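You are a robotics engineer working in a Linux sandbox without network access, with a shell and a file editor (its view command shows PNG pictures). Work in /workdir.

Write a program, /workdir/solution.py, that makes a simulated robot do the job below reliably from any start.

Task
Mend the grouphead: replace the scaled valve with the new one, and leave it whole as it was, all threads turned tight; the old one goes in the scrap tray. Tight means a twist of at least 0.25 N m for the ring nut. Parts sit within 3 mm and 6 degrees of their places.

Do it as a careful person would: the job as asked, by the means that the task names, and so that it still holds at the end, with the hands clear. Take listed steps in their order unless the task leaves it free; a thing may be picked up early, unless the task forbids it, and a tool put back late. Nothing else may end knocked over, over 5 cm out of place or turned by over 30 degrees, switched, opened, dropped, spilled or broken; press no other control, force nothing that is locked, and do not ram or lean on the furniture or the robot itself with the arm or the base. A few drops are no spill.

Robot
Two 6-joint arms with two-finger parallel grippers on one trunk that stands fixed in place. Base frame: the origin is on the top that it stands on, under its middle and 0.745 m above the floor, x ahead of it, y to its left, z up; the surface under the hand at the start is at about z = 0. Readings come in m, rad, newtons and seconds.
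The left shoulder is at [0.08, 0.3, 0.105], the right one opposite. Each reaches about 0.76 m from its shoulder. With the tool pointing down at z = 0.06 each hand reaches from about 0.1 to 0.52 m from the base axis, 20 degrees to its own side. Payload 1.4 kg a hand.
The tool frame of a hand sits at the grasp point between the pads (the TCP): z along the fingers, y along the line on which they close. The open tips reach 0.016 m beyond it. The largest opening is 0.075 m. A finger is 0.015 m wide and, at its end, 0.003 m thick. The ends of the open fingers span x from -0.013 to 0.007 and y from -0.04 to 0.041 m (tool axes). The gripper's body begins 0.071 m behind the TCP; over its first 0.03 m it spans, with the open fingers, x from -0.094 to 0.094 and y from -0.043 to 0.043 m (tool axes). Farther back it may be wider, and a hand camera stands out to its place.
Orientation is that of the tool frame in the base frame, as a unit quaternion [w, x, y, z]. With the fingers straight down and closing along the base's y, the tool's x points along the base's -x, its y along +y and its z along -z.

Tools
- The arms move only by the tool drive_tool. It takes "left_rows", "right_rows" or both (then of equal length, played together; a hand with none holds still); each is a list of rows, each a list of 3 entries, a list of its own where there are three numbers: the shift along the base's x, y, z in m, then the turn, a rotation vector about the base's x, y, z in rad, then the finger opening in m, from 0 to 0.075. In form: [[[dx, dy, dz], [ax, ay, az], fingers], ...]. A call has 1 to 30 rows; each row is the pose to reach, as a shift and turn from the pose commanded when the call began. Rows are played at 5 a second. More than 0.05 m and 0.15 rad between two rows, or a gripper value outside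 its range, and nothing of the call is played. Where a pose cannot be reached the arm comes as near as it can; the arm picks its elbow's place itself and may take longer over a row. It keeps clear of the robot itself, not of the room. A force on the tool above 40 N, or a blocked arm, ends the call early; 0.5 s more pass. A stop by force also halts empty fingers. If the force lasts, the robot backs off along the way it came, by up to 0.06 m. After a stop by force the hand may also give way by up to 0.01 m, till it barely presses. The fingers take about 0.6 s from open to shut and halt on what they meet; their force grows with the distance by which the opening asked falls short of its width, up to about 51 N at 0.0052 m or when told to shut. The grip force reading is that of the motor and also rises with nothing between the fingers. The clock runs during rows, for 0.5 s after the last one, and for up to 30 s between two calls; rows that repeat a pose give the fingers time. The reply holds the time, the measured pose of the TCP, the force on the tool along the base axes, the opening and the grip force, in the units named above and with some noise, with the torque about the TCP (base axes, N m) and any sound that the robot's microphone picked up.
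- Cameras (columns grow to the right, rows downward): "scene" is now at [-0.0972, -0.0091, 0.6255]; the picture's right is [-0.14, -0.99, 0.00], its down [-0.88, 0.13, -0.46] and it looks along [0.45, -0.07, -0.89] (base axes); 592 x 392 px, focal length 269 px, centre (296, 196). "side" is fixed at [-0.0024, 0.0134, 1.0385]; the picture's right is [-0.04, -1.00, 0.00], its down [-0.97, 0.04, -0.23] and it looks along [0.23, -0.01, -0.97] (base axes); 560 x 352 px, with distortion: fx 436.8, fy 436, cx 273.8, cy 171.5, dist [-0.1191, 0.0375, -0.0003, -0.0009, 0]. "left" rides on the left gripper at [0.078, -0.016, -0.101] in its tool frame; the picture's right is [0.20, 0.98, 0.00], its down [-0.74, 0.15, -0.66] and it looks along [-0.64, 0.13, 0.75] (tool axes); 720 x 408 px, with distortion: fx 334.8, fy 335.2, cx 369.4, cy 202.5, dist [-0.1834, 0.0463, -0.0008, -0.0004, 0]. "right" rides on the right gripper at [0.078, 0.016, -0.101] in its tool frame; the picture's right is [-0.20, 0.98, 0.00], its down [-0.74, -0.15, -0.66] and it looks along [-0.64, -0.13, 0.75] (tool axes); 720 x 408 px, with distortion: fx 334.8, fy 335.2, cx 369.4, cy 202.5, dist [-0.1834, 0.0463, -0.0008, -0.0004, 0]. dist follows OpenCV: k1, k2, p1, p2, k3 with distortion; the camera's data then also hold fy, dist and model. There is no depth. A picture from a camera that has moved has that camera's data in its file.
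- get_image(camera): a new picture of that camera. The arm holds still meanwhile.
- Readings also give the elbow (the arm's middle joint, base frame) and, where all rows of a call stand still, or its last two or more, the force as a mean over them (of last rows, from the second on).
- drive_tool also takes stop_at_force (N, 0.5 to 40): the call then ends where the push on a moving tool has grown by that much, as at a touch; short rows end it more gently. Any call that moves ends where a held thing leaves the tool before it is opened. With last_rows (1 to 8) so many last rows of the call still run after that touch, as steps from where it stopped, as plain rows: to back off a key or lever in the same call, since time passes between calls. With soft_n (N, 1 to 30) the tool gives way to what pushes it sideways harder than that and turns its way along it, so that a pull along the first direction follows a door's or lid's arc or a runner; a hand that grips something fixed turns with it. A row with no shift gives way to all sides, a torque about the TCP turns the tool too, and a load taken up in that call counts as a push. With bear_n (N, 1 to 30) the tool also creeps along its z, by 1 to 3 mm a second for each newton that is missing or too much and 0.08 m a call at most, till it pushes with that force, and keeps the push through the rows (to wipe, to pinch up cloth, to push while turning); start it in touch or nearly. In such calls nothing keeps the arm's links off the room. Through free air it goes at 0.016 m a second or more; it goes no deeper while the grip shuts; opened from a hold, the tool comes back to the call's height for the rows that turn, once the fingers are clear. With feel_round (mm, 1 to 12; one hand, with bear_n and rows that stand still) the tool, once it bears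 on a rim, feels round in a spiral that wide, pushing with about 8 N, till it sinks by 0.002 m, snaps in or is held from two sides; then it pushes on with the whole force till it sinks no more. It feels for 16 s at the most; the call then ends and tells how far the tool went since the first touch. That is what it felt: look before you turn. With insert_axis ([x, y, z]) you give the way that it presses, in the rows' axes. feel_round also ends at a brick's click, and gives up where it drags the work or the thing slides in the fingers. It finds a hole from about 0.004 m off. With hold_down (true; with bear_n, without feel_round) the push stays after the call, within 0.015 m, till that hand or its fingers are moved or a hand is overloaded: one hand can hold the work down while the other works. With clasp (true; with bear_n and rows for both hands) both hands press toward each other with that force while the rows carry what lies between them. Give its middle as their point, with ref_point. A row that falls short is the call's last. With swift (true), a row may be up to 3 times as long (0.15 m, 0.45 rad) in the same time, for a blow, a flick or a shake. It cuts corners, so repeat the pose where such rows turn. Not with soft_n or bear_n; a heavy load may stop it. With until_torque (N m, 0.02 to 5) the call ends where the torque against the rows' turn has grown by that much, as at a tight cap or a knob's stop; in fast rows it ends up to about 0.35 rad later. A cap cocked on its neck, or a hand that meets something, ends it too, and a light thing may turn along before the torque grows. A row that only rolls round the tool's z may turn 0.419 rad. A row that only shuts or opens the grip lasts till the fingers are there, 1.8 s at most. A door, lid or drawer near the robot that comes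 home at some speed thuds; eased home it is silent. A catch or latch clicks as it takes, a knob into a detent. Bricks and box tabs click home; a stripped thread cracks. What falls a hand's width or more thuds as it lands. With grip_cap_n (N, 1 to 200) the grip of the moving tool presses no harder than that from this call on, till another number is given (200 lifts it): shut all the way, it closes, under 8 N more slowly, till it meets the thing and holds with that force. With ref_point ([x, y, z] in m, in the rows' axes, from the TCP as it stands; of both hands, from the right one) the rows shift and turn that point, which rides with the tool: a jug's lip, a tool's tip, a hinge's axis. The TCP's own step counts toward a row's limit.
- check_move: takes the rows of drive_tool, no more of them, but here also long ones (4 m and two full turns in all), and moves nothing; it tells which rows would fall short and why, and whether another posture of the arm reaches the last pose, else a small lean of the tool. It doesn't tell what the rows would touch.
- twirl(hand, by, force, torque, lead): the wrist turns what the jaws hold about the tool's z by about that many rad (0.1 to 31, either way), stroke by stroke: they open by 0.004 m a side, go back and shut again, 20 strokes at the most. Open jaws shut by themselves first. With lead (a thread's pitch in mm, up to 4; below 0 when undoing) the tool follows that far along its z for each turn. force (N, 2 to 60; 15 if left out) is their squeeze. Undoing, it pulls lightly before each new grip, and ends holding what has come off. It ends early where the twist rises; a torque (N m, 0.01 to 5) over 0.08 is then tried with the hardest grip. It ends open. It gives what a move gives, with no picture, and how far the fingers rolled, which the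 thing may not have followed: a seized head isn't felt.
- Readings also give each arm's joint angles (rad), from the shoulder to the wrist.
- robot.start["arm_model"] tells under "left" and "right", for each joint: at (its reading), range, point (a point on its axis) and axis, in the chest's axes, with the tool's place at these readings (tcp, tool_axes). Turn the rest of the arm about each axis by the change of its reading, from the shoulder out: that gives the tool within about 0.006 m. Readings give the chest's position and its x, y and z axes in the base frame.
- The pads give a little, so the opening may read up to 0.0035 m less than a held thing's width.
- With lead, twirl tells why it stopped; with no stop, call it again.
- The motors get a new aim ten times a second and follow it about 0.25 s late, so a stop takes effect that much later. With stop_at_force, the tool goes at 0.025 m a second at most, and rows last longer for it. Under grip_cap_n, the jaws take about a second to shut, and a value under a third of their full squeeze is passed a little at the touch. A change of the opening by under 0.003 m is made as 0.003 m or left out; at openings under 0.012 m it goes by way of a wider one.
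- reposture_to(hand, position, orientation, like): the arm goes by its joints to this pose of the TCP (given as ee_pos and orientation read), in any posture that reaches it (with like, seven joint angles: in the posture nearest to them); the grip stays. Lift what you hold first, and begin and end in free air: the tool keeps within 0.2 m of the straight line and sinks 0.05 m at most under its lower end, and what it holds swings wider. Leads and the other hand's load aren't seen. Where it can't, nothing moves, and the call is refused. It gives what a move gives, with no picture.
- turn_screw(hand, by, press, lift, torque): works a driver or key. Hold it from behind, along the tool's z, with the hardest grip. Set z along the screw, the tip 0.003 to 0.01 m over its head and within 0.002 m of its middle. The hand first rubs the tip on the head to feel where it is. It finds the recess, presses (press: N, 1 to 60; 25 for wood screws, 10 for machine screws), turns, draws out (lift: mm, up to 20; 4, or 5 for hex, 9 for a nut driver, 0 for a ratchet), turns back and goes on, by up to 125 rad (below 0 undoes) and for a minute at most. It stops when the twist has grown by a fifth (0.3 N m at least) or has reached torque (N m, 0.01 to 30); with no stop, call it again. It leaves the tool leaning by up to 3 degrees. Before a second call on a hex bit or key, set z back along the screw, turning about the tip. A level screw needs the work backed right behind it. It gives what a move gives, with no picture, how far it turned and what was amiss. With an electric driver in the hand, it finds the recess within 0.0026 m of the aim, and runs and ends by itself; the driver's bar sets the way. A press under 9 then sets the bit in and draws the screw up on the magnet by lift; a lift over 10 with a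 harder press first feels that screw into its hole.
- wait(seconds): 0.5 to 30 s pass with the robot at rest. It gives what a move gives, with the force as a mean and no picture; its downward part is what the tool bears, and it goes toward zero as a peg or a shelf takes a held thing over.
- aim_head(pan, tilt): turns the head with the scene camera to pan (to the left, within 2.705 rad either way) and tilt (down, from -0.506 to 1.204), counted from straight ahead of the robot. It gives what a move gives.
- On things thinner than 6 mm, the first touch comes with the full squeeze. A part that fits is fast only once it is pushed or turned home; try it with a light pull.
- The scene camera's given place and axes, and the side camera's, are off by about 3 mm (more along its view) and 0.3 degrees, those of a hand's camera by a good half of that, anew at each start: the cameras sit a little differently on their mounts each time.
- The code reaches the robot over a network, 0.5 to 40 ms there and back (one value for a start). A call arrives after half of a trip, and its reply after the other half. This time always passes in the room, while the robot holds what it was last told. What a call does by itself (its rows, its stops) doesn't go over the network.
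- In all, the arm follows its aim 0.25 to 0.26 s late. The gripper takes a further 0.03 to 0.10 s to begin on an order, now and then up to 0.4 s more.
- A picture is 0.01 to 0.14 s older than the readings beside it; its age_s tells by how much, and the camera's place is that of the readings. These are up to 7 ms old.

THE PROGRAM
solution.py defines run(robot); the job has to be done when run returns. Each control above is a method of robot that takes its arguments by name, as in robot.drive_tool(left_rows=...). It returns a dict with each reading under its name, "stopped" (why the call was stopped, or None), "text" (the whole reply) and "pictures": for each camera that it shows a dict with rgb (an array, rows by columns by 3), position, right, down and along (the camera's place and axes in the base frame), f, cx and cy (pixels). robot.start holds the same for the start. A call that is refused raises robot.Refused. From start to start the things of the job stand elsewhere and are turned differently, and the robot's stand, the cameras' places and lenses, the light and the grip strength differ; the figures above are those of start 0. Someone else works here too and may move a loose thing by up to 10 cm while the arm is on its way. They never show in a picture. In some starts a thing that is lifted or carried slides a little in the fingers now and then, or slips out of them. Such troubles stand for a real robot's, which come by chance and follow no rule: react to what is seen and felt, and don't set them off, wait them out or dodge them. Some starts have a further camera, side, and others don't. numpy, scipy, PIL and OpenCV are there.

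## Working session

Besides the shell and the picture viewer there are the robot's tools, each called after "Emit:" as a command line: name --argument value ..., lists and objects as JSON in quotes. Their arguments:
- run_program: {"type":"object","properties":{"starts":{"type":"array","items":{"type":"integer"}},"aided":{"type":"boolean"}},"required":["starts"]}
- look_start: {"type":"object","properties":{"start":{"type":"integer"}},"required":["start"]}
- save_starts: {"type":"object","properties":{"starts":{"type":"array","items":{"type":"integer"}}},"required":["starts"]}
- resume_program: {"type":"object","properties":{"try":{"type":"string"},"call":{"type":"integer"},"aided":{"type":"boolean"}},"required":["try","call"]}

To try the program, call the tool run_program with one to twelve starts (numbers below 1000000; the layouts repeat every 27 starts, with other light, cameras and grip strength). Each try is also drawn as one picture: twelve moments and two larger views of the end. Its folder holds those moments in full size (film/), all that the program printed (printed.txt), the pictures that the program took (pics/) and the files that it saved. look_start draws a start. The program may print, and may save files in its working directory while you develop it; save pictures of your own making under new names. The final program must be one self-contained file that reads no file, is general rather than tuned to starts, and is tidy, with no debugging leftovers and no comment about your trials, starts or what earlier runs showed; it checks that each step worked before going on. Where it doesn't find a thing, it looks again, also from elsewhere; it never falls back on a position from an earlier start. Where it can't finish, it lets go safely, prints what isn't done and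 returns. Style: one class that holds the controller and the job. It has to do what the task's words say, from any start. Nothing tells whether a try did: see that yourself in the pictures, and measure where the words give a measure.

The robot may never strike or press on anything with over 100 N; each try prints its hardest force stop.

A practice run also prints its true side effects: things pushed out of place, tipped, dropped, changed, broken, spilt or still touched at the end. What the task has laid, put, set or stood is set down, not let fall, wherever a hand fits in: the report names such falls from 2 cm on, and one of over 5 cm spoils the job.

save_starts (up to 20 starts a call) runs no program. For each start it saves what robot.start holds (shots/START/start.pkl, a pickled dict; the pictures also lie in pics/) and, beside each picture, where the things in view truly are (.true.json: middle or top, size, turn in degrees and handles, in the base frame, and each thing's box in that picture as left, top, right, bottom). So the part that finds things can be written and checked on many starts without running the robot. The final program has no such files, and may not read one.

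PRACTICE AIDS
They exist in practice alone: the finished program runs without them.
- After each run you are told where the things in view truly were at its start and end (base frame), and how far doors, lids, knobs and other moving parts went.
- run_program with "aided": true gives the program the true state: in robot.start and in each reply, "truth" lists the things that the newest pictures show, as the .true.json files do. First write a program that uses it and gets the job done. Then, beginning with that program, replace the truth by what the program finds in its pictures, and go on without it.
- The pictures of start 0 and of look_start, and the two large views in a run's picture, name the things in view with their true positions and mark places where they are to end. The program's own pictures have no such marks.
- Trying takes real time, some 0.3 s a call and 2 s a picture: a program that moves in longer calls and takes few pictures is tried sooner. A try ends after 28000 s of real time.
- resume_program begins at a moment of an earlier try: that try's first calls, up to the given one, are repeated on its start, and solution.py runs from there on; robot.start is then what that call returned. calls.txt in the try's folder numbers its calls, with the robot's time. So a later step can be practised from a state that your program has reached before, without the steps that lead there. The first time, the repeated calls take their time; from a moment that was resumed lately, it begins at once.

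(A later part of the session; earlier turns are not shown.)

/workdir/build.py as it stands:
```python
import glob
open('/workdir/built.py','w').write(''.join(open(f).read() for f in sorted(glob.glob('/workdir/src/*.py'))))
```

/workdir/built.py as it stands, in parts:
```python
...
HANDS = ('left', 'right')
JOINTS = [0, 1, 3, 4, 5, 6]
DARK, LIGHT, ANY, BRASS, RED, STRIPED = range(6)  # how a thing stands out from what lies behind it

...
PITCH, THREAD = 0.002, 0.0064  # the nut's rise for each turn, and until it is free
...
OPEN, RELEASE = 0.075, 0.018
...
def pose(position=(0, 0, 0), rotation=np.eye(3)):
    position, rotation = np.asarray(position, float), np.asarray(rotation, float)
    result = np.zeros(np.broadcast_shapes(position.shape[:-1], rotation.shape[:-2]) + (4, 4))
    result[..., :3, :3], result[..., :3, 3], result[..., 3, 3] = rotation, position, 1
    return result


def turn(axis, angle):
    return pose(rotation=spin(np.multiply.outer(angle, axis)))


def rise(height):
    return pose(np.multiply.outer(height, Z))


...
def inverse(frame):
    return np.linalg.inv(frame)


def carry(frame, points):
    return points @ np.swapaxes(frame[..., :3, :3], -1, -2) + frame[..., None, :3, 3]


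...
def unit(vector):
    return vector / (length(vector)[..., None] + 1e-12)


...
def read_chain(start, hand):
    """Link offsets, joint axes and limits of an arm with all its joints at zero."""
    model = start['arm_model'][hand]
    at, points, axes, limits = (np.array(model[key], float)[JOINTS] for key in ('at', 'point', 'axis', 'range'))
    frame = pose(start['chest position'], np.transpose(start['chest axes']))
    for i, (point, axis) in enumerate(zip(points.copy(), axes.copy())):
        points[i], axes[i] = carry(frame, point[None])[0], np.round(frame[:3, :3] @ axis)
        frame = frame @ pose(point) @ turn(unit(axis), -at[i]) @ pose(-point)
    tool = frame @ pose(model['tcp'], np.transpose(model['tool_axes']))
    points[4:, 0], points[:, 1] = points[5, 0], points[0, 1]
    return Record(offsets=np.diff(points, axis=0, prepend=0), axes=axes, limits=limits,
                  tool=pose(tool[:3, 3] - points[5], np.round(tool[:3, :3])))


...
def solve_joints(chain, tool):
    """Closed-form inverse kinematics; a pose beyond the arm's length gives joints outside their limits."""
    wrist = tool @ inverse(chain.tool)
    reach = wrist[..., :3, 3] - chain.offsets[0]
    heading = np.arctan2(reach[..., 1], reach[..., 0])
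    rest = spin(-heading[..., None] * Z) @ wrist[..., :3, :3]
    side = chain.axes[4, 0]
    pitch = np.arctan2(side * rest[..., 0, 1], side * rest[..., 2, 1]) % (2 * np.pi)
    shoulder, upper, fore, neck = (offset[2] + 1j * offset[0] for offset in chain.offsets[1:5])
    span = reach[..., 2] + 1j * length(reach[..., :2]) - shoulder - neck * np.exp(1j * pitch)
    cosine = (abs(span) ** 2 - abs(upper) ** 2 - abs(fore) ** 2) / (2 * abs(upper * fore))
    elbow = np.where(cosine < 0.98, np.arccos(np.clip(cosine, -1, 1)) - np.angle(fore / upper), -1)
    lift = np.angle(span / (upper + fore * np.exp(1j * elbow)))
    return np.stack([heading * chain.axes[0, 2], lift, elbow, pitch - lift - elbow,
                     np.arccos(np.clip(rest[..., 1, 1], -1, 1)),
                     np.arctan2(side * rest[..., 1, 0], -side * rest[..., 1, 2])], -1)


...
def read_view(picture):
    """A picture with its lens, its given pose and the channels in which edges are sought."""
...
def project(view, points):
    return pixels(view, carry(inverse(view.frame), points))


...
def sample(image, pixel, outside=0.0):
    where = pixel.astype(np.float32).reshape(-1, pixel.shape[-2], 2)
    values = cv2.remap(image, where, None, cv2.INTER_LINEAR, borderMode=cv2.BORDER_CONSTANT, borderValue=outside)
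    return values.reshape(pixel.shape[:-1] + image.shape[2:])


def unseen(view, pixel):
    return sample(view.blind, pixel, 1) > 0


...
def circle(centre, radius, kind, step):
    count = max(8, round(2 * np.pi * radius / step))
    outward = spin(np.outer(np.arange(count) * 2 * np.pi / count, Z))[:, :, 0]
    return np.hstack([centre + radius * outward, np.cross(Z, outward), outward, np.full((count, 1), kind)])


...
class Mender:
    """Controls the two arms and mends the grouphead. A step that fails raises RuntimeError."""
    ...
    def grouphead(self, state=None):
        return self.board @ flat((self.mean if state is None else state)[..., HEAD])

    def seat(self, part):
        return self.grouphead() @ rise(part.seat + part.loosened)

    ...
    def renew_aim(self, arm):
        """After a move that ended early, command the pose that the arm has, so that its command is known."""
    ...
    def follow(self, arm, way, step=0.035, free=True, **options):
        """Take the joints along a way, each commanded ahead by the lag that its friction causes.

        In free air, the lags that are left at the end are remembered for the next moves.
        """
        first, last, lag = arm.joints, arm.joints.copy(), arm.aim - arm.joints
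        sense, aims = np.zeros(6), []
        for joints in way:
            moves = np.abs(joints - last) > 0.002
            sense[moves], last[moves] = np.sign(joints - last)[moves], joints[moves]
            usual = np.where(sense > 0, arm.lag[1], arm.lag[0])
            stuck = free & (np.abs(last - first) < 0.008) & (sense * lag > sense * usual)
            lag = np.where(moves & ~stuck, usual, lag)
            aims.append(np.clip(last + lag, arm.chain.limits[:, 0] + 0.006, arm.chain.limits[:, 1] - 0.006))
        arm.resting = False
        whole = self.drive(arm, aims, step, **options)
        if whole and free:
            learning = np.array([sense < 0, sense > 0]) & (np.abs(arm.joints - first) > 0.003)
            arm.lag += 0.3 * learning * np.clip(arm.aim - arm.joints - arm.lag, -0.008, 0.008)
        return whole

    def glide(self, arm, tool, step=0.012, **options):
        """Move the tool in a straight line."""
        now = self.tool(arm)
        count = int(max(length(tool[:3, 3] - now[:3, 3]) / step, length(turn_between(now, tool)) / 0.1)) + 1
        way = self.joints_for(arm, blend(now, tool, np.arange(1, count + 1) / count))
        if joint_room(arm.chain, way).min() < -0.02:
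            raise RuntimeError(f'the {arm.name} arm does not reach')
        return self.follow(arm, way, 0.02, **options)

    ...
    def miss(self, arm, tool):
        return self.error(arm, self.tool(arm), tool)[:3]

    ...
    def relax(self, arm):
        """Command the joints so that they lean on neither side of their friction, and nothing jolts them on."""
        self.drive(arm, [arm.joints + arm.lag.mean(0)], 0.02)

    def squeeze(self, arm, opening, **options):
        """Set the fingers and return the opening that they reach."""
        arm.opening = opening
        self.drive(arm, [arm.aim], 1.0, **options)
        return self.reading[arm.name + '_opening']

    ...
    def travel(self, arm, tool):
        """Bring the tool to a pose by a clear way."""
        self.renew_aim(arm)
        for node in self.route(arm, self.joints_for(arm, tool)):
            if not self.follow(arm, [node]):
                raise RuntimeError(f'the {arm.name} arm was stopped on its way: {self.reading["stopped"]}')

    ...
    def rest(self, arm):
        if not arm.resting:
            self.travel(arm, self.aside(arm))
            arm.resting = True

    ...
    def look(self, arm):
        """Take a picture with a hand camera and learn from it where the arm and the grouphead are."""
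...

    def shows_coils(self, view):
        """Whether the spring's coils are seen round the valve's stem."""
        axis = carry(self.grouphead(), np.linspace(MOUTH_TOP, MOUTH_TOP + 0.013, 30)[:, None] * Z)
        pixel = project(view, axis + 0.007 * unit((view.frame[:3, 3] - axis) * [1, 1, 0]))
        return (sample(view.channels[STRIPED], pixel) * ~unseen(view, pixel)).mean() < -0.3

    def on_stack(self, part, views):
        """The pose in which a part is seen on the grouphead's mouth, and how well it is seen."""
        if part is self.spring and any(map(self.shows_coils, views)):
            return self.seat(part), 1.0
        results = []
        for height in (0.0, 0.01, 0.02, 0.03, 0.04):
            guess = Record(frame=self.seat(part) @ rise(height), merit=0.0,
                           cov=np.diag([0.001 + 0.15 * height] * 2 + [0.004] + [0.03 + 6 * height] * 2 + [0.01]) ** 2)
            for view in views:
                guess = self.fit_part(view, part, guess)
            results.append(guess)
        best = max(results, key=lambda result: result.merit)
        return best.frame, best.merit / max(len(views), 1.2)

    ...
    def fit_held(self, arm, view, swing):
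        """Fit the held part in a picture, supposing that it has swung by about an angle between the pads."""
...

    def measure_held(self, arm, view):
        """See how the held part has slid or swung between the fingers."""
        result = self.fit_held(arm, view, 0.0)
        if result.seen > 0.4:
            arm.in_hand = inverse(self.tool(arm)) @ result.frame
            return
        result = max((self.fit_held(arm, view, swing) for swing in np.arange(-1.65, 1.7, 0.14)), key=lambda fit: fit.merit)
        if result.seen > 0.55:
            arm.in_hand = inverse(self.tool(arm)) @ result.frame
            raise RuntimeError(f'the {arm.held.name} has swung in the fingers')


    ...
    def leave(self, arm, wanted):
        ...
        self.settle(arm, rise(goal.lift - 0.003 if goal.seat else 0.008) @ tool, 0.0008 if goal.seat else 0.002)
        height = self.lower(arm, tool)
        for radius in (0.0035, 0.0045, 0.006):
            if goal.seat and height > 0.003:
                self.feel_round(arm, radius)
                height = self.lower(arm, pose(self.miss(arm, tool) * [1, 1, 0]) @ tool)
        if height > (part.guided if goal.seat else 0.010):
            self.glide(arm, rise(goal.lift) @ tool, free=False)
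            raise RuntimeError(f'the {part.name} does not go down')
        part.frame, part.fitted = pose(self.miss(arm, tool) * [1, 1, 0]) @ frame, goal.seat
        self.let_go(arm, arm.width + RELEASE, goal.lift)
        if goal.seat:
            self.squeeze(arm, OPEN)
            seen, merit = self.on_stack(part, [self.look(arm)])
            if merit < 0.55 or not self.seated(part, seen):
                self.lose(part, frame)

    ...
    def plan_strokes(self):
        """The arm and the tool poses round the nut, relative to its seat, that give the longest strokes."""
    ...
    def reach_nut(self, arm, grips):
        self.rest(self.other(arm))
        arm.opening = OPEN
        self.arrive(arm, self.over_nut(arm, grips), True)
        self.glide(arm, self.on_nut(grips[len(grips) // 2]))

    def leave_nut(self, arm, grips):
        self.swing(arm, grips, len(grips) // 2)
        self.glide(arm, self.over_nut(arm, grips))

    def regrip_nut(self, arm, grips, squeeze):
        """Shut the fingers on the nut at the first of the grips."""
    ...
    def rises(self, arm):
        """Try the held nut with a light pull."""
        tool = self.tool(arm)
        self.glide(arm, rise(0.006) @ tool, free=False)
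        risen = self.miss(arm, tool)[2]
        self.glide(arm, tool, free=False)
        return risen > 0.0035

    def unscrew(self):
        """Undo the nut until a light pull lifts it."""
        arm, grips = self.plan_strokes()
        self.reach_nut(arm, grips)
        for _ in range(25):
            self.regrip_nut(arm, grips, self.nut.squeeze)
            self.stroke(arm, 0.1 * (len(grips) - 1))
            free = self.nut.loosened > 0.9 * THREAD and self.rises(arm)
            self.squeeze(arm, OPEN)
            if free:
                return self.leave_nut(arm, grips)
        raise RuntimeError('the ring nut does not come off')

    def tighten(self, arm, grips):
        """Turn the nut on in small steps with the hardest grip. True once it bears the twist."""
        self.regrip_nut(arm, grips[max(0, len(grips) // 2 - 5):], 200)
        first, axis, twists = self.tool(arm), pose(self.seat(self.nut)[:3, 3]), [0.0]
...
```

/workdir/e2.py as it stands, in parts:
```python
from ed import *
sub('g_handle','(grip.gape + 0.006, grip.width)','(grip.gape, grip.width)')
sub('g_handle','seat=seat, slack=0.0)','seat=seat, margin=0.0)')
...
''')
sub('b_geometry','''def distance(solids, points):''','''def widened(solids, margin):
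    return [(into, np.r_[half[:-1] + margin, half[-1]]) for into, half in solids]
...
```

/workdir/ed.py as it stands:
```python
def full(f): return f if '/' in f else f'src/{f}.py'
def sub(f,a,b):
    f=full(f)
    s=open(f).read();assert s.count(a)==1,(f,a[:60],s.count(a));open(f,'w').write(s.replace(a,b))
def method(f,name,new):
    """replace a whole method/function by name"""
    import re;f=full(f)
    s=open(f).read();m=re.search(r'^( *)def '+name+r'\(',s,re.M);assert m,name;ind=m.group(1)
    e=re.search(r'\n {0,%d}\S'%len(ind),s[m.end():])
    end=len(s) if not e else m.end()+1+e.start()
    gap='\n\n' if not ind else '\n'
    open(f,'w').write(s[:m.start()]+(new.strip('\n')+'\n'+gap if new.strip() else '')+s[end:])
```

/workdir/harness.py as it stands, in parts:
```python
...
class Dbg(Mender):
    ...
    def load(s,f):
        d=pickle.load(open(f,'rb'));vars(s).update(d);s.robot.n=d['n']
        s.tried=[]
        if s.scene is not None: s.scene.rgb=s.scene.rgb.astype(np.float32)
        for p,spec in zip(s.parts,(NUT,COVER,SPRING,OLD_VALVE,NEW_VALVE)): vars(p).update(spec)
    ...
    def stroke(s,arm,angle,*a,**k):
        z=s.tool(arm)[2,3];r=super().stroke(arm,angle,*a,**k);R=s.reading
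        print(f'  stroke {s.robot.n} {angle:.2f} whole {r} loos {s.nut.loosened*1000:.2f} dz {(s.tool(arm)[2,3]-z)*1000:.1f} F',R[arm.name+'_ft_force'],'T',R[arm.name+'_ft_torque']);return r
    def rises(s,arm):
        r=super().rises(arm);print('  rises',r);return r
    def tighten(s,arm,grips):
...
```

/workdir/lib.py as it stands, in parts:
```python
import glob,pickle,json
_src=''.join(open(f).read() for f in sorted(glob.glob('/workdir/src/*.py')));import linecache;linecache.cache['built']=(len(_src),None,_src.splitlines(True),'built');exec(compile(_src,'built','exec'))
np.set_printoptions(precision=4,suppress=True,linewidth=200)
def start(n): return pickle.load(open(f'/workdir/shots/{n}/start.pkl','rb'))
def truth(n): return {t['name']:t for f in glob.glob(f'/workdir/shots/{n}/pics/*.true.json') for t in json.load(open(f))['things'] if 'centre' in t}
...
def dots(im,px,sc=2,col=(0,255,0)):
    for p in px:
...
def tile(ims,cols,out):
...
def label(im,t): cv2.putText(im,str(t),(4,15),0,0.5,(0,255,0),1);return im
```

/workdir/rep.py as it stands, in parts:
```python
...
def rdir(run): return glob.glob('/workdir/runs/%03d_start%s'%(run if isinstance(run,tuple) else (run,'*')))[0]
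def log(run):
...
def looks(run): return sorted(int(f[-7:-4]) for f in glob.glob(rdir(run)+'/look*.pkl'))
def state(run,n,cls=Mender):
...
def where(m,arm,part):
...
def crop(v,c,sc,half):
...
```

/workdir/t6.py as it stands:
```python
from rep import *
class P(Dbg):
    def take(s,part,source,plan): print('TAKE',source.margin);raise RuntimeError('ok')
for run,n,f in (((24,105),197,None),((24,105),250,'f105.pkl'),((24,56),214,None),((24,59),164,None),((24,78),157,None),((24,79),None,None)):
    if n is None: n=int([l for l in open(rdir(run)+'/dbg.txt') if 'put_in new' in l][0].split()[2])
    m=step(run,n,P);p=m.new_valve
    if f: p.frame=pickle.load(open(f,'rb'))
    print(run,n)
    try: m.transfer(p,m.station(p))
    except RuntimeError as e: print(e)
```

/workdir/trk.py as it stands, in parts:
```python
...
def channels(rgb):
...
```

```bash
cd /workdir; cat > t8.py <<'E'
from rep import *
import re
D=[]
for r in (24,25):
  for d in sorted(glob.glob(f'runs/{r:03d}_start*')):
    s=int(d.split('start')[1]);run=(r,s);txt=open(d+'/dbg.txt').read()
    for n,nm,k in re.findall(r' on_stack (\d+) (new valve|valve spring) views (\d)',txt):
        n=int(n)
        for x in [x for x in looks(run) if x<=n][-int(k):]:
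            m,arm,v=state(run,x);pos=nm=='valve spring' and s!=115
            D.append((run,x,pos,m.grouphead(),Record(rgb=v.rgb.astype(np.uint8),frame=v.frame,blind=v.blind,focal=v.focal,centre=v.centre,lens=v.lens)))
pickle.dump(D,open('coils.pkl','wb'));print(len(D))
E
python t8.py; cat > t9.py <<'E'
from rep import *
D=pickle.load(open('coils.pkl','rb'));ims=[]
def full(v):
    w=read_view(dict(rgb=v.rgb,right=v.frame[:3,0],down=v.frame[:3,1],along=v.frame[:3,2],position=v.frame[:3,3],f=v.focal[0],fy=v.focal[1],cx=v.centre[0],cy=v.centre[1],dist=v.lens));w.blind=v.blind;return w
def stat(g,view):
    axis = carry(g, np.linspace(MOUTH_TOP, MOUTH_TOP + 0.013, 30)[:, None] * Z)
    pixel = project(view, axis + 0.007 * unit((view.frame[:3, 3] - axis) * [1, 1, 0]))
    return (sample(view.channels[STRIPED], pixel) * ~unseen(view, pixel)).mean(),pixel
if __name__=='__main__':
    R=[(stat(g,full(v))[0],i) for i,(run,x,pos,g,v) in enumerate(D)]
    P=sorted(r for r in R if D[r[1]][2]);N=sorted(r for r in R if not D[r[1]][2])
    print(np.round([p[0] for p in P],2));print(np.round([p[0] for p in N],2))
    for val,i in P[:2]+P[-4:]+N[:6]:
        run,x,pos,g,v=D[i];v=full(v);im,o=crop(v,project(v,carry(g,np.array([[0,0,0.105]])))[0],3,50);dots(im,stat(g,v)[1][::3]-o,3);ims.append(label(im,f'{run} {x} {val:.2f}'))
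    tile(ims,6,'o.png')
E
python t9.py
```

```text
77
[-0.6  -0.6  -0.6  -0.6  -0.6  -0.6  -0.6  -0.6  -0.6  -0.58 -0.56 -0.54 -0.54 -0.53 -0.53 -0.52 -0.45 -0.41 -0.41 -0.41 -0.39 -0.33 -0.25 -0.24]
[-0.5  -0.42 -0.42 -0.41 -0.4  -0.38 -0.38 -0.36 -0.33 -0.32 -0.32 -0.3  -0.3  -0.3  -0.3  -0.29 -0.28 -0.28 -0.28 -0.27 -0.27 -0.27 -0.27 -0.26 -0.26 -0.25 -0.25 -0.24 -0.22 -0.21 -0.2  -0.2  -0.19
 -0.19 -0.19 -0.18 -0.18 -0.18 -0.18 -0.18 -0.18 -0.17 -0.16 -0.15 -0.15 -0.13 -0.12 -0.11 -0.11 -0.1  -0.09 -0.06 -0.06]
```

View /workdir/o.png

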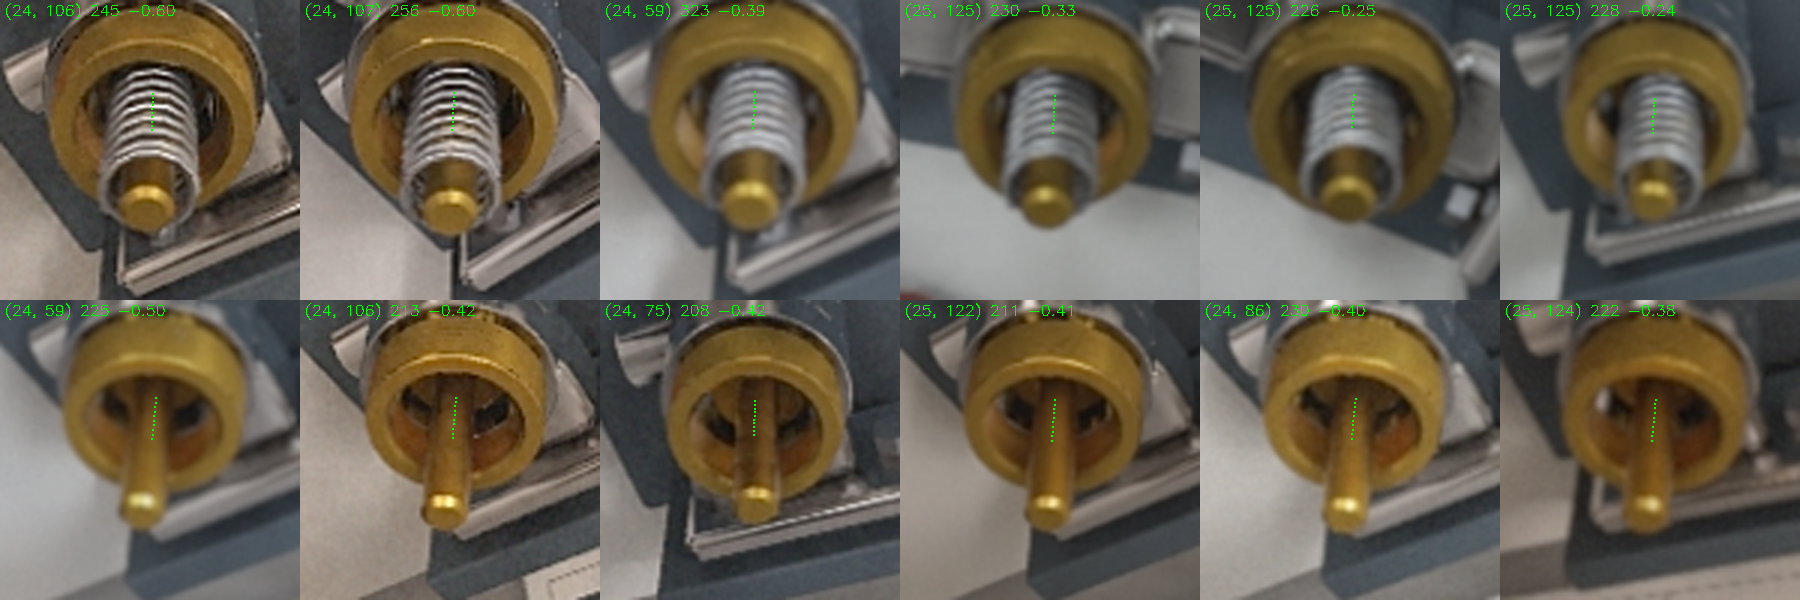

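```bash
cd /workdir; cat > t10.py <<'E'
from t9 import *
def stat2(g,view):
    axis = carry(g, np.linspace(MOUTH_TOP, MOUTH_TOP + 0.013, 30)[:, None] * Z)
    coils = project(view, axis + 0.007 * unit((view.frame[:3, 3] - axis) * [1, 1, 0]))
    rim = project(view, carry(g, circle(MOUTH_TOP * Z, 0.0155, ANY, 0.002)[:, :3]))
    c,r=(np.median(sample(view.channels[BRASS], p)[~unseen(view,p)]) for p in (coils,rim))
    return c-r,c,r,unseen(view,coils).mean()
R=np.array([stat2(g,full(v))+(pos,) for run,x,pos,g,v in D])
for k in (0,1,2,3):
    print(k);print(np.sort(R[R[:,4]==1,k]).round(2));print(np.sort(R[R[:,4]==0,k]).round(2)[::-2])
E
python t10.py
```

```text
0
[0.61 0.68 0.7  0.7  0.71 0.72 0.72 0.73 0.73 0.73 0.73 0.74 0.74 0.75 0.75 0.76 0.77 0.77 0.78 0.78 0.78 0.79 0.79 0.8 ]
[ 0.41  0.33  0.31  0.28  0.27  0.25  0.25  0.24  0.23  0.21  0.2   0.16  0.15  0.13  0.11  0.1   0.09  0.08  0.07  0.06  0.05  0.04  0.03  0.01  0.01 -0.01 -0.04]
1
[-0.12 -0.12 -0.1  -0.09 -0.08 -0.07 -0.07 -0.06 -0.06 -0.05 -0.05 -0.04 -0.04 -0.04 -0.04 -0.03 -0.03 -0.03 -0.02 -0.02 -0.01  0.    0.    0.01]
[-0.45 -0.51 -0.56 -0.57 -0.59 -0.6  -0.61 -0.62 -0.64 -0.65 -0.65 -0.67 -0.7  -0.73 -0.75 -0.76 -0.78 -0.78 -0.78 -0.8  -0.81 -0.82 -0.83 -0.87 -0.87 -0.88 -0.89]
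2
[-0.88 -0.83 -0.83 -0.83 -0.82 -0.82 -0.81 -0.81 -0.81 -0.81 -0.8  -0.8  -0.79 -0.79 -0.78 -0.77 -0.77 -0.76 -0.76 -0.76 -0.74 -0.73 -0.73 -0.69]
[-0.74 -0.8  -0.81 -0.81 -0.82 -0.83 -0.83 -0.84 -0.84 -0.84 -0.85 -0.86 -0.86 -0.86 -0.86 -0.87 -0.88 -0.88 -0.88 -0.89 -0.89 -0.89 -0.89 -0.9  -0.91 -0.91 -0.96]
3
[0. 0. 0. 0. 0. 0. 0. 0. 0. 0. 0. 0. 0. 0. 0. 0. 0. 0. 0. 0. 0. 0. 0. 0.]
[0. 0. 0. 0. 0. 0. 0. 0. 0. 0. 0. 0. 0. 0. 0. 0. 0. 0. 0. 0. 0. 0. 0. 0. 0. 0. 0.]
```

```bash
cd /workdir; cat > e3.py <<'E'
from ed import *
method('f_find','shows_coils','''    def shows_coils(self, view):
        """Whether the spring's steel coils are seen where the valve's stem would be."""
        axis = carry(self.grouphead(), np.linspace(MOUTH_TOP, MOUTH_TOP + 0.013, 30)[:, None] * Z)
        pixel = project(view, axis + 0.007 * unit((view.frame[:3, 3] - axis) * [1, 1, 0]))
        colour, stripes = (np.median(sample(view.channels[kind], pixel)) for kind in (BRASS, STRIPED))
        return colour > -0.27 and stripes < -0.12 and not unseen(view, pixel).any()
''')
sub('f_find','''        for height in (0.0, 0.01, 0.02, 0.03, 0.04):''','''        for height in np.arange(0.02 if part is self.spring else 0.0, 0.045, 0.01):''')
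method('f_find','measure_held','''    def measure_held(self, arm, view, swings=(0.0,)):
        """See how the held part has slid or swung between the fingers."""
        result = max((self.fit_held(arm, view, swing) for swing in swings), key=lambda result: result.merit)
        if result.seen > 0.4:
            arm.in_hand = inverse(self.tool(arm)) @ result.frame
''')
sub('g_handle','''            raise RuntimeError(f'the {part.name} does not go down')''','''            self.rest(arm)  # over the bare table, even a wide swing can be told from the background
            self.measure_held(arm, self.look(arm), 0.14 * np.arange(-12, 13))
            raise RuntimeError(f'the {part.name} does not go down')''')
sub('d_core','''        first, last, lag = arm.joints,''','''        self.renew_aim(arm)
        first, last, lag = arm.joints,''')
sub('d_core','''        """Bring the tool to a pose by a clear way."""
        self.renew_aim(arm)
''','''        """Bring the tool to a pose by a clear way."""
''')
sub('h_job','''            self.renew_aim(arm)
''','')
sub('h_job','''        self.glide(arm, tool, free=False)
        return risen''','''        self.glide(arm, tool, free=False)
        self.relax(arm)
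        return risen''')
sub('b_geometry','''    return Record(offsets=np.diff(points, axis=0, prepend=0), axes=axes, limits=limits,
                  tool=pose(tool[:3, 3] - points[5], np.round(tool[:3, :3])))''','''    offsets = np.diff(points, axis=0, prepend=0)
    upper, fore = (offset[2] + 1j * offset[0] for offset in offsets[2:4])
    limits[2, 0] = np.arccos(STRETCH) - np.angle(fore / upper)
    return Record(offsets=offsets, axes=axes, limits=limits, tool=pose(tool[:3, 3] - points[5], np.round(tool[:3, :3])))''')
sub('b_geometry','''np.where(cosine < 0.98, np.arccos(np.clip(cosine, -1, 1)) - np.angle(fore / upper), -1)''','''np.arccos(np.clip(cosine, -1, STRETCH)) - np.maximum(cosine - STRETCH, 0) - np.angle(fore / upper)''')
sub('a_head','''JOINTS = [0, 1, 3, 4, 5, 6]
''','''JOINTS = [0, 1, 3, 4, 5, 6]  # the readings that belong to real joints
STRETCH = 0.98  # the cosine of the least bend of an elbow
''')
sub('d_core','.min() < -0.02:','.min() < -0.08:')
E
python e3.py; cat > t11.py <<'E'
from t9 import *
m=Mender(Record(start=start(0)));print(m.arms[0].chain.limits[2])
class M(Mender):
    def __init__(s,g): s.g=g
    def grouphead(s): return s.g
R=np.array([(M(g).shows_coils(full(v)),pos) for run,x,pos,g,v in D]);print((R[:,0]!=R[:,1]).sum(),len(R))
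# no spring: what does on_stack say?
for run,x,pos,g,v in [d for d in D if not d[2]][::4]+[d for d in D if d[0][1]==115]:
    m,arm,v=state(run,x);m.spring.frame=None;m.spring.fitted=False;f,me=m.on_stack(m.spring,[v]);print(run,x,round(me,2),mm((f-m.seat(m.spring))[:3,3]),end=' | ')
# scaled valve without spring
print()
for s in (112,114,116,117,119,120):
    run=(25,s);n=int([l for l in open(rdir(run)+'/dbg.txt') if 'scrap scaled' in l][0].split()[2]);x=[k for k in looks(run) if k>n][0]
    m,arm,v=state(run,x);print(s,m.shows_coils(v),np.round(stat(m.grouphead(),v)[0],2),np.median(sample(v.channels[BRASS],stat(m.grouphead(),v)[1])),end=' | ')
E
python t11.py
```

```text
[0.4404 3.0543]
0 77
(24, 102) 204 0.37 [-13.4  -0.7  30.6] | (24, 106) 213 0.27 [-3.8  4.3 16.9] | (24, 107) 226 0.28 [-0.   5.9 17. ] | (24, 59) 227 0.36 [-8.5  8.7 14.1] | (24, 78) 192 0.41 [-1.3 -3.1 18.5] | (24, 79) 224 0.26 [-3.9  4.4 17.5] | (24, 80) 225 0.31 [ 4.1  5.1 17.2] | (24, 83) 359 0.64 [-9.9 -5.4 36. ] | (25, 112) 192 0.39 [-4.9 -0.5 15.5] | (25, 115) 204 0.49 [-9.6 -1.8 27.8] | (25, 117) 274 0.39 [-9.2  0.1 15.6] | (25, 122) 209 0.48 [-7.3 -2.3 17.7] | (25, 124) 220 0.61 [-3.5 -4.3 16.8] | (25, 127) 198 0.32 [-4.  -5.8 18.8] | (25, 115) 204 0.49 [-9.6 -1.8 27.8] | (25, 115) 244 0.54 [ 1.4  9.  33.9] | 
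112 False -0.08 -0.083413735 | 114 True -0.32 -0.0825392 | 116 True -0.27 -0.053607155 | 117 True -0.42 -0.050137475 | 119 True -0.13 -0.094379485 | 120 True -0.28 -0.11543997 | 
```

```bash
cd /workdir; cat > t12.py <<'E'
from t9 import *
D2=[]
for r,ss in ((25,(112,114,115,116,117,119,120,122,123,124,125,127)),(24,(56,59,75,78,79,80,83,86,102,105,106,107))):
  for s in ss:
    run=(r,s)
    for key,pos in (('scrap scaled',False),('take_off valve spring',True)):
        n=int([l for l in open(rdir(run)+'/dbg.txt') if key in l][0].split()[2]);x=[k for k in looks(run) if k>n][0]
        m,arm,v=state(run,x)
        if arm: D2.append((run,x,pos,m.grouphead(),Record(rgb=v.rgb.astype(np.uint8),frame=v.frame,blind=v.blind,focal=v.focal,centre=v.centre,lens=v.lens)))
pickle.dump(D2,open('coils2.pkl','wb'));ims=[]
for run,x,pos,g,v in D2[:12]:
    v=full(v);im,o=crop(v,project(v,carry(g,np.array([[0,0,0.105]])))[0],3,50);dots(im,stat(g,v)[1][::3]-o,3);ims.append(label(im,f'{run} {x}'))
tile(ims,6,'o.png')
E
python t12.py
```

```text
(no output)
```

View /workdir/o.png

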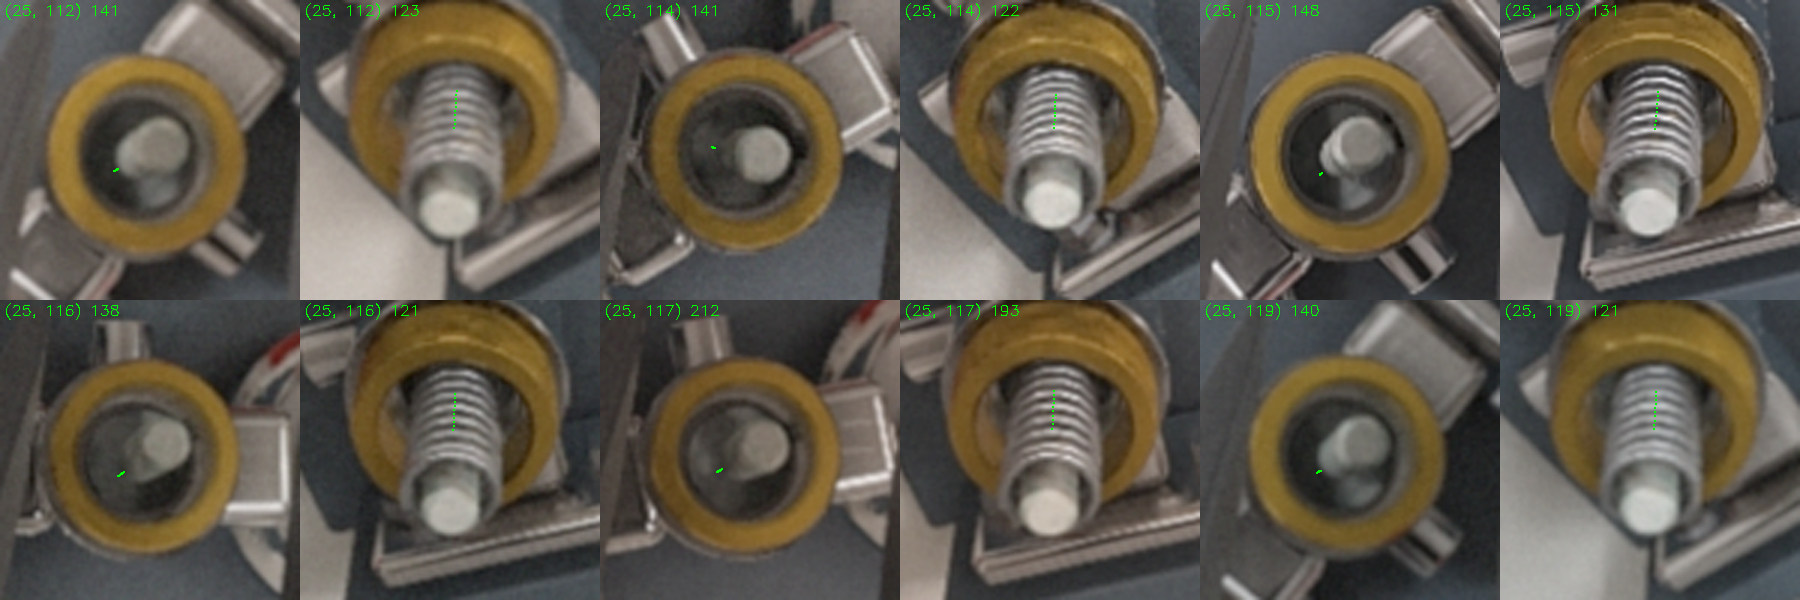

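```bash
cd /workdir; cat > t13.py <<'E'
from t9 import *
D2=pickle.load(open('coils2.pkl','rb'))
def st(g,view):
    eye=(inverse(g)@view.frame)[:3,3]
    coils = carry(g@turn(Z,np.arctan2(eye[1],eye[0])+np.array([-0.85,0,0.85])), np.linspace((0.007,0,MOUTH_TOP+0.002),(0.007,0,MOUTH_TOP + 0.015), 30))
    pixel=project(view,coils);rim = project(view, carry(g, circle(MOUTH_TOP * Z, 0.0155, ANY, 0.002)[:, :3]))
    c=np.median(sample(view.channels[BRASS],pixel),1);l=np.median(sample(view.channels[DARK],pixel),1)-np.median(sample(view.channels[DARK],rim))
    return c.min(),l.min(),l.mean()
for name,DD in (('new',D),('scaled',D2)):
    R=np.array([st(g,full(v))+(pos,) for run,x,pos,g,v in DD]);print(name)
    for k in (0,1,2):
        print(k,'pos',np.sort(R[R[:,3]==1,k]).round(2)[:12]);print('  neg',np.sort(R[R[:,3]==0,k]).round(2)[::-1][:12])
E
python t13.py
```

```text
new
0 pos [-0.15 -0.12 -0.11 -0.11 -0.11 -0.1  -0.09 -0.08 -0.08 -0.07 -0.07 -0.07]
  neg [-0.58 -0.6  -0.6  -0.6  -0.61 -0.62 -0.62 -0.63 -0.64 -0.64 -0.65 -0.66]
1 pos [0.01 0.1  0.11 0.16 0.17 0.18 0.19 0.2  0.25 0.28 0.28 0.3 ]
  neg [-0.47 -0.49 -0.52 -0.52 -0.53 -0.53 -0.55 -0.56 -0.57 -0.59 -0.59 -0.6 ]
2 pos [0.28 0.31 0.38 0.38 0.39 0.39 0.41 0.41 0.43 0.48 0.49 0.49]
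  neg [-0.34 -0.36 -0.36 -0.39 -0.39 -0.39 -0.4  -0.41 -0.41 -0.41 -0.43 -0.43]
scaled
0 pos [-0.11 -0.11 -0.1  -0.09 -0.09 -0.09 -0.09 -0.08 -0.08 -0.06 -0.06 -0.06]
  neg [-0.02 -0.02 -0.04 -0.04 -0.05 -0.05 -0.08 -0.08 -0.08 -0.08 -0.08 -0.08]
1 pos [-0.01  0.07  0.11  0.15  0.18  0.18  0.18  0.21  0.21  0.21  0.22  0.22]
  neg [-0.51 -0.55 -0.57 -0.64 -0.65 -0.68 -0.68 -0.72 -0.75 -0.75 -0.75 -0.77]
2 pos [0.3  0.3  0.31 0.31 0.32 0.34 0.36 0.36 0.37 0.37 0.37 0.38]
  neg [-0.46 -0.48 -0.48 -0.52 -0.53 -0.53 -0.57 -0.57 -0.6  -0.6  -0.6  -0.6 ]
```

```bash
cd /workdir; cat > e4.py <<'E'
from ed import *
method('f_find','shows_coils','''    def shows_coils(self, view):
        """Whether light steel is seen across the spring's width, rather than a stem in the dark bore."""
        head = self.grouphead()
        x, y, _ = (inverse(head) @ view.frame)[:3, 3]
        sides = head @ turn(Z, np.arctan2(y, x) + np.array([-0.85, 0, 0.85]))
        coils = project(view, carry(sides, np.linspace((0.007, 0, 0.002), (0.007, 0, 0.015), 30) + MOUTH_TOP * Z))
        rim = project(view, carry(head, circle(MOUTH_TOP * Z, 0.0155, ANY, 0.002)[:, :3]))
        colour, light = (np.median(sample(view.channels[kind], coils), 1).min() for kind in (BRASS, DARK))
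        return colour > -0.35 and light > np.median(sample(view.channels[DARK], rim)) - 0.25 and not unseen(view, coils).any()
''')
E
python e4.py; cat > t11.py <<'E'
from t9 import *
class M(Mender):
    def __init__(s,g): s.g=g
    def grouphead(s): return s.g
R=np.array([(M(g).shows_coils(full(v)),pos) for run,x,pos,g,v in D+pickle.load(open('coils2.pkl','rb'))]);print((R[:,0]!=R[:,1]).sum(),len(R))
E
python t11.py; python t6.py | grep -v none | cut -c1-120; grep -h 'rises\|stroke' runs/022_start50/dbg.txt | head -50 | cut -c1-100
```

```text
0 125
(24, 105) 197
 plan new valve: left cost 5.44 lean 66 pitch 33 gape 0.038 tip 0.0015 inhand [-48.   -0.   35.8] 6.6s
 plan new valve: right cost 10.73 lean 129 pitch 28 gape 0.052 tip 0.005 inhand [8.4 0.  2.4] 3.7s
TAKE 0.003
ok
(24, 105) 250
 plan new valve: left cost 5.43 lean 66 pitch 33 gape 0.038 tip 0.0015 inhand [-48.   -0.   35.8] 6.0s
 plan new valve: left cost 0.93 lean 5 pitch 5 gape 0.038 tip None inhand [ 5.2  0.  57.8] 1.0s
 plan new valve: left cost 5.43 lean 66 pitch 33 gape 0.038 tip 0.0015 inhand [-48.   -0.   35.8] 4.7s
 plan new valve: left cost 0.93 lean 5 pitch 5 gape 0.038 tip None inhand [ 5.2  0.  57.8] 0.8s
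 plan new valve: left cost 5.43 lean 66 pitch 33 gape 0.038 tip 0.0015 inhand [-48.   -0.   35.8] 4.5s
 plan new valve: right cost 11.81 lean 95 pitch 9 gape 0.022 tip 0.005 inhand [38.  -0.   5.9] 3.4s
TAKE -0.004
ok
(24, 56) 214
 plan new valve: left cost 5.66 lean 61 pitch 38 gape 0.038 tip 0.0015 inhand [-46.6   0.   41.8] 5.4s
 plan new valve: right cost 10.04 lean 129 pitch 14 gape 0.038 tip 0.005 inhand [ 42.6   0.  -20.1] 2.1s
TAKE 0.003
ok
(24, 59) 164
 plan new valve: right cost 5.29 lean 61 pitch 38 gape 0.038 tip 0.0015 inhand [-46.6   0.   41.8] 5.7s
 plan new valve: right cost 12.27 lean 129 pitch 31 gape 0.038 tip 0.0015 inhand [25.6  0.  -8.4] 2.9s
TAKE 0.003
ok
(24, 78) 157
 plan new valve: right cost 5.32 lean 61 pitch 38 gape 0.038 tip 0.0015 inhand [-46.6   0.   41.8] 4.9s
 plan new valve: right cost 11.74 lean 124 pitch 24 gape 0.052 tip 0.005 inhand [9.8 0.  4.1] 3.2s
TAKE 0.003
ok
(24, 79) 163
 plan new valve: right cost 5.31 lean 61 pitch 38 gape 0.038 tip 0.0015 inhand [-46.6   0.   41.8] 5.0s
 plan new valve: right cost 9.35 lean 118 pitch 3 gape 0.038 tip 0.005 inhand [ 46.9   0.  -11.6] 2.4s
TAKE 0.003
ok
  stroke 30 3.70 whole True loos 1.18 dz 2.2 F [4.4, 4.1, 3.2] T [-0.28, 0.28, -0.03]
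  stroke 39 3.70 whole True loos 2.35 dz 2.4 F [0.2, 1.8, -0.1] T [0.19, 0.01, -0.09]
  stroke 49 3.70 whole True loos 3.53 dz 2.2 F [0.4, 1.7, 0.5] T [-0.07, 0.05, -0.08]
  stroke 57 3.70 whole True loos 4.70 dz 2.2 F [3.4, 3.8, 1.9] T [-0.35, 0.39, -0.11]
  stroke 66 3.70 whole True loos 5.88 dz 2.5 F [1.3, 2.8, 0.4] T [0.07, 0.02, -0.07]
  rises False
  stroke 76 3.70 whole True loos 6.40 dz 1.7 F [1.8, 1.3, -0.4] T [0.02, -0.02, -0.04]
  rises False
  stroke 86 3.70 whole True loos 6.40 dz 1.1 F [2.2, 2.3, 1.8] T [-0.03, 0.06, -0.03]
  rises False
  stroke 96 3.70 whole True loos 6.40 dz 1.8 F [2.5, 2.5, 0.9] T [-0.08, 0.04, -0.05]
  rises False
  stroke 106 3.70 whole True loos 6.40 dz 1.4 F [3.2, 4.5, 1.4] T [0.01, 0.03, -0.04]
  rises False
  stroke 117 3.70 whole True loos 6.40 dz 1.5 F [1.5, 2.7, 0.3] T [0.03, 0.0, 0.0]
  rises False
  stroke 127 3.70 whole True loos 6.40 dz 1.6 F [2.1, 3.2, 1.3] T [-0.06, 0.05, -0.04]
  rises False
  stroke 138 3.70 whole True loos 6.40 dz 1.5 F [3.0, 3.7, 2.1] T [-0.04, 0.07, -0.06]
  rises False
  stroke 149 3.70 whole True loos 6.40 dz 1.5 F [3.0, 3.9, 0.8] T [-0.03, 0.08, -0.04]
  rises False
  stroke 159 3.70 whole True loos 6.40 dz 1.4 F [2.8, 3.1, 1.0] T [-0.02, -0.01, -0.04]
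  rises False
  stroke 169 3.70 whole True loos 6.40 dz 2.0 F [2.6, 3.5, 1.1] T [-0.02, 0.09, -0.04]
  rises False
  stroke 179 3.70 whole True loos 6.40 dz 1.8 F [4.0, 3.4, 1.1] T [-0.07, 0.09, 0.0]
  rises False
  stroke 189 3.70 whole True loos 6.40 dz 1.7 F [4.3, 5.6, 2.7] T [-0.08, 0.08, -0.06]
  rises False
  stroke 199 3.70 whole True loos 6.40 dz 1.3 F [1.7, 1.9, 1.3] T [-0.02, 0.02, -0.01]
  rises True
  stroke 418 -3.70 whole True loos 5.23 dz -2.1 F [1.5, 1.7, 0.1] T [0.13, -0.32, 0.04]
  stroke 427 -3.70 whole True loos 4.05 dz -2.3 F [3.2, 3.3, 0.9] T [-0.16, 0.1, 0.03]
  stroke 436 -3.70 whole True loos 2.88 dz -1.9 F [4.8, 4.7, 2.8] T [-0.44, 0.32, 0.03]
  stroke 445 -3.70 whole True loos 1.70 dz -1.8 F [4.1, 3.7, 2.3] T [-0.29, 0.27, 0.07]
  stroke 454 -3.70 whole True loos 0.53 dz -1.5 F [3.1, 3.1, 2.7] T [-0.2, 0.15, 0.07]
  stroke 463 -3.70 whole False loos 0.32 dz -0.4 F [2.6, 2.8, 2.6] T [0.04, -0.13, -0.05]
```

```bash
cd /workdir; for f in runs/02[45]_*/dbg.txt; do grep -h 'rises\|stroke' $f | grep -B1 rises | grep -v '^--' | paste - - | awk '{printf "%s:%s ", $7, substr($NF,1,1)}'; echo; done | sort | uniq -c
```

```text
      2 5.86:F 6.40:T 
      1 5.87:F 6.40:F 6.40:F 6.40:F 6.40:F 6.40:F 6.40:T 
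      1 5.87:F 6.40:F 6.40:F 6.40:T 
      3 5.87:F 6.40:F 6.40:T 
      7 5.87:F 6.40:T 
      1 5.88:F 6.40:F 6.40:F 6.40:F 6.40:F 6.40:T 
      1 6.40:F 6.40:F 6.40:F 6.40:F 6.40:T 
      1 6.40:F 6.40:T 
      7 6.40:T 
```

```bash
cd /workdir; cat > e5.py <<'E'
from ed import *
method('h_job','rises','''    def rises(self, arm, pull):
        """Try the held nut with a light pull, given as a height to aim at."""
        tool = self.tool(arm)
        self.glide(arm, rise(pull) @ tool, free=False)
        risen = self.miss(arm, tool)[2]
        self.glide(arm, tool, free=False)
        self.relax(arm)
        return risen > 0.0035
''')
method('h_job','unscrew','''    def unscrew(self):
        """Undo the nut until a light pull lifts it."""
        arm, grips = self.plan_strokes()
        self.reach_nut(arm, grips)
        pull = 0.007
        for _ in range(25):
            self.regrip_nut(arm, grips, self.nut.squeeze)
            self.stroke(arm, 0.1 * (len(grips) - 1))
            free = False
            if self.nut.loosened >= THREAD:
                free, pull = self.rises(arm, pull), min(pull + 0.002, 0.012)
            self.squeeze(arm, OPEN)
            if free:
                return self.leave_nut(arm, grips)
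        raise RuntimeError('the ring nut does not come off')
''')
sub('/workdir/harness.py',"""def rises(s,arm):
        r=super().rises(arm);""","""def rises(s,arm,pull):
        r=super().rises(arm,pull);""")
E
python e5.py; python build.py
```

```text
(no output)
```

```bash
cd /workdir; grep -B3 -A1 'held thing left' runs/0{19,20,21,22}_*/dbg.txt | grep -v '^--' | cut -c6-150; cat > t14.py <<'E'
from rep import *
for r in (24,25):
  for d in sorted(glob.glob(f'runs/{r:03d}_start*')):
    s=int(d.split('start')[1]);L=log((r,s));n=int([l for l in open(d+'/dbg.txt') if 'put_in new' in l][0].split()[2]);out=[]
    for name in ('new valve','scrap tray'):
        P=np.array([t['centre'] for x in L[:n] for t in x[2].get('truth',[]) or [] if t['name']==name and 'centre' in t]);out.append(np.ptp(P,axis=0).max())
    if max(out)>0.002: print(r,s,out)
E
python t14.py
```

```text
022_start29/dbg.txt- confirm 232 new valve 93/114 moved [-0.3  0.3 -0. ] before err [-0.2 -0.4  0.3] tilt 98/99 after err [-0.4 -0.1  0.3] tilt 9
022_start29/dbg.txt-  settle 233 n=1 miss [-1.  -0.4 -0.9]
022_start29/dbg.txt-  settle 240 n=7 miss [-1.7 -0.2  7.4]
022_start29/dbg.txt:   !! 243 drive_tool ['stopped in row 3 (right hand): the held thing left the tool; the commanded pose is now the measured on
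022_start29/dbg.txt-Mishap: the new valve slipped out of the fingers
022_start37/dbg.txt-  look 124 left ok=True found [67. 71.] [1.   0.76] jump [ 1.2  0.6 -0.1] [ 0.2 -0.2  0. ] head [ 0.2  0.3 -2.2]
022_start37/dbg.txt-  settle 125 n=1 miss [ 0.1  0.2 -0.9]
022_start37/dbg.txt-  settle 127 n=2 miss [ 0.3  0.1 -0.3]
022_start37/dbg.txt:   !! 132 drive_tool ['stopped in row 7 (left hand): the held thing left the tool; the commanded pose is now the measured one
022_start37/dbg.txt-Mishap: the valve cover slipped out of the fingers
022_start37/dbg.txt- confirm 284 valve cover 131/167 moved [-0.2 -0.   0.2] before err [-0.2  0.4  1.9] tilt 0/0 after err [-0.4  0.4  2. ] tilt 
022_start37/dbg.txt-  settle 285 n=1 miss [-0.2  0.2 -0.1]
022_start37/dbg.txt-  settle 287 n=2 miss [-0.5  0.1 -1.2]
022_start37/dbg.txt:   !! 290 drive_tool ['stopped in row 5 (left hand): the held thing left the tool; the commanded pose is now the measured one
022_start37/dbg.txt-Mishap: the valve cover slipped out of the fingers
022_start48/dbg.txt- confirm 168 new valve 82/96 moved [ 0.  -0.9  0.5] before err [ 2.4 -0.7 -0.1] tilt 99/99 after err [ 2.5 -1.6  0.5] tilt 99
022_start48/dbg.txt-  settle 169 n=1 miss [-1.1 -0.9 -0.2]
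022_start48/dbg.txt-  settle 176 n=7 miss [ 0.5 -0.9  1.6]
022_start48/dbg.txt:   !! 179 drive_tool ['stopped in row 6 (left hand): the held thing left the tool; the commanded pose is now the measured one
022_start48/dbg.txt-Mishap: the new valve slipped out of the fingers
022_start48/dbg.txt- confirm 284 valve cover 115/153 moved [ 1.3 -0.   0.4] before err [0.1 1.1 0. ] tilt 0/0 after err [1.4 1.  0.4] tilt 1/0
022_start48/dbg.txt-  settle 285 n=1 miss [-0.7  0.5 -0.2]
022_start48/dbg.txt-  settle 288 n=3 miss [-0.2 -0.3 -0.4]
022_start48/dbg.txt:   !! 291 drive_tool ['stopped in row 5 (left hand): the held thing left the tool; the commanded pose is now the measured one
022_start48/dbg.txt-Mishap: the valve cover slipped out of the fingers
022_start51/dbg.txt- confirm 161 new valve 81/104 moved [-0.5 -0.  -0. ] before err [ 1.2 -1.  -0.2] tilt 100/99 after err [ 0.7 -1.  -0.2] tilt 
022_start51/dbg.txt-  settle 163 n=2 miss [-0.5 -0.2 -1.6]
022_start51/dbg.txt-  settle 170 n=7 miss [0.9 0.8 6.2]
022_start51/dbg.txt:   !! 173 drive_tool ['stopped in row 3 (right hand): the held thing left the tool; the commanded pose is now the measured on
022_start51/dbg.txt-Mishap: the new valve slipped out of the fingers
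022_start51/dbg.txt- confirm 220 new valve 98/114 moved [-2.4 -0.6  0.2] before err [ 0.3 -0.2  0. ] tilt 98/99 after err [-2.1 -0.8  0.2] tilt 9
022_start51/dbg.txt-  settle 221 n=1 miss [-0.9  0.2  0.8]
022_start51/dbg.txt-  settle 228 n=7 miss [-1.   0.6  8.5]
022_start51/dbg.txt:   !! 231 drive_tool ['stopped in row 3 (right hand): the held thing left the tool; the commanded pose is now the measured on
022_start51/dbg.txt-Mishap: the new valve slipped out of the fingers
022_start51/dbg.txt- confirm 242 new valve 97/114 moved [-2.  -0.8  0.2] before err [ 0.   0.1 -0.5] tilt 98/99 after err [-2.  -0.7 -0.3] tilt 9
022_start51/dbg.txt-  settle 243 n=1 miss [ 1.  1. -2.]
022_start51/dbg.txt-  settle 250 n=7 miss [-1.8 -0.5  7.9]
022_start51/dbg.txt:   !! 253 drive_tool ['stopped in row 3 (right hand): the held thing left the tool; the commanded pose is now the measured on
022_start51/dbg.txt-Mishap: the new valve slipped out of the fingers
022_start53/dbg.txt- confirm 288 ring nut 119/137 moved [ 1.8 -0.1 -0.1] before err [-1.  -0.  -0.5] tilt 0/0 after err [ 0.8 -0.1 -0.6] tilt 1/0
022_start53/dbg.txt-  settle 289 n=1 miss [0.4 1.4 0.1]
022_start53/dbg.txt-  settle 291 n=2 miss [-0.5  0.2 -1.3]
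022_start53/dbg.txt:   !! 295 drive_tool ['stopped in row 6 (left hand): the held thing left the tool; the commanded pose is now the measured one
022_start53/dbg.txt-Mishap: the ring nut slipped out of the fingersgrep: runs/019_*/dbg.txt: No such file or directory
```

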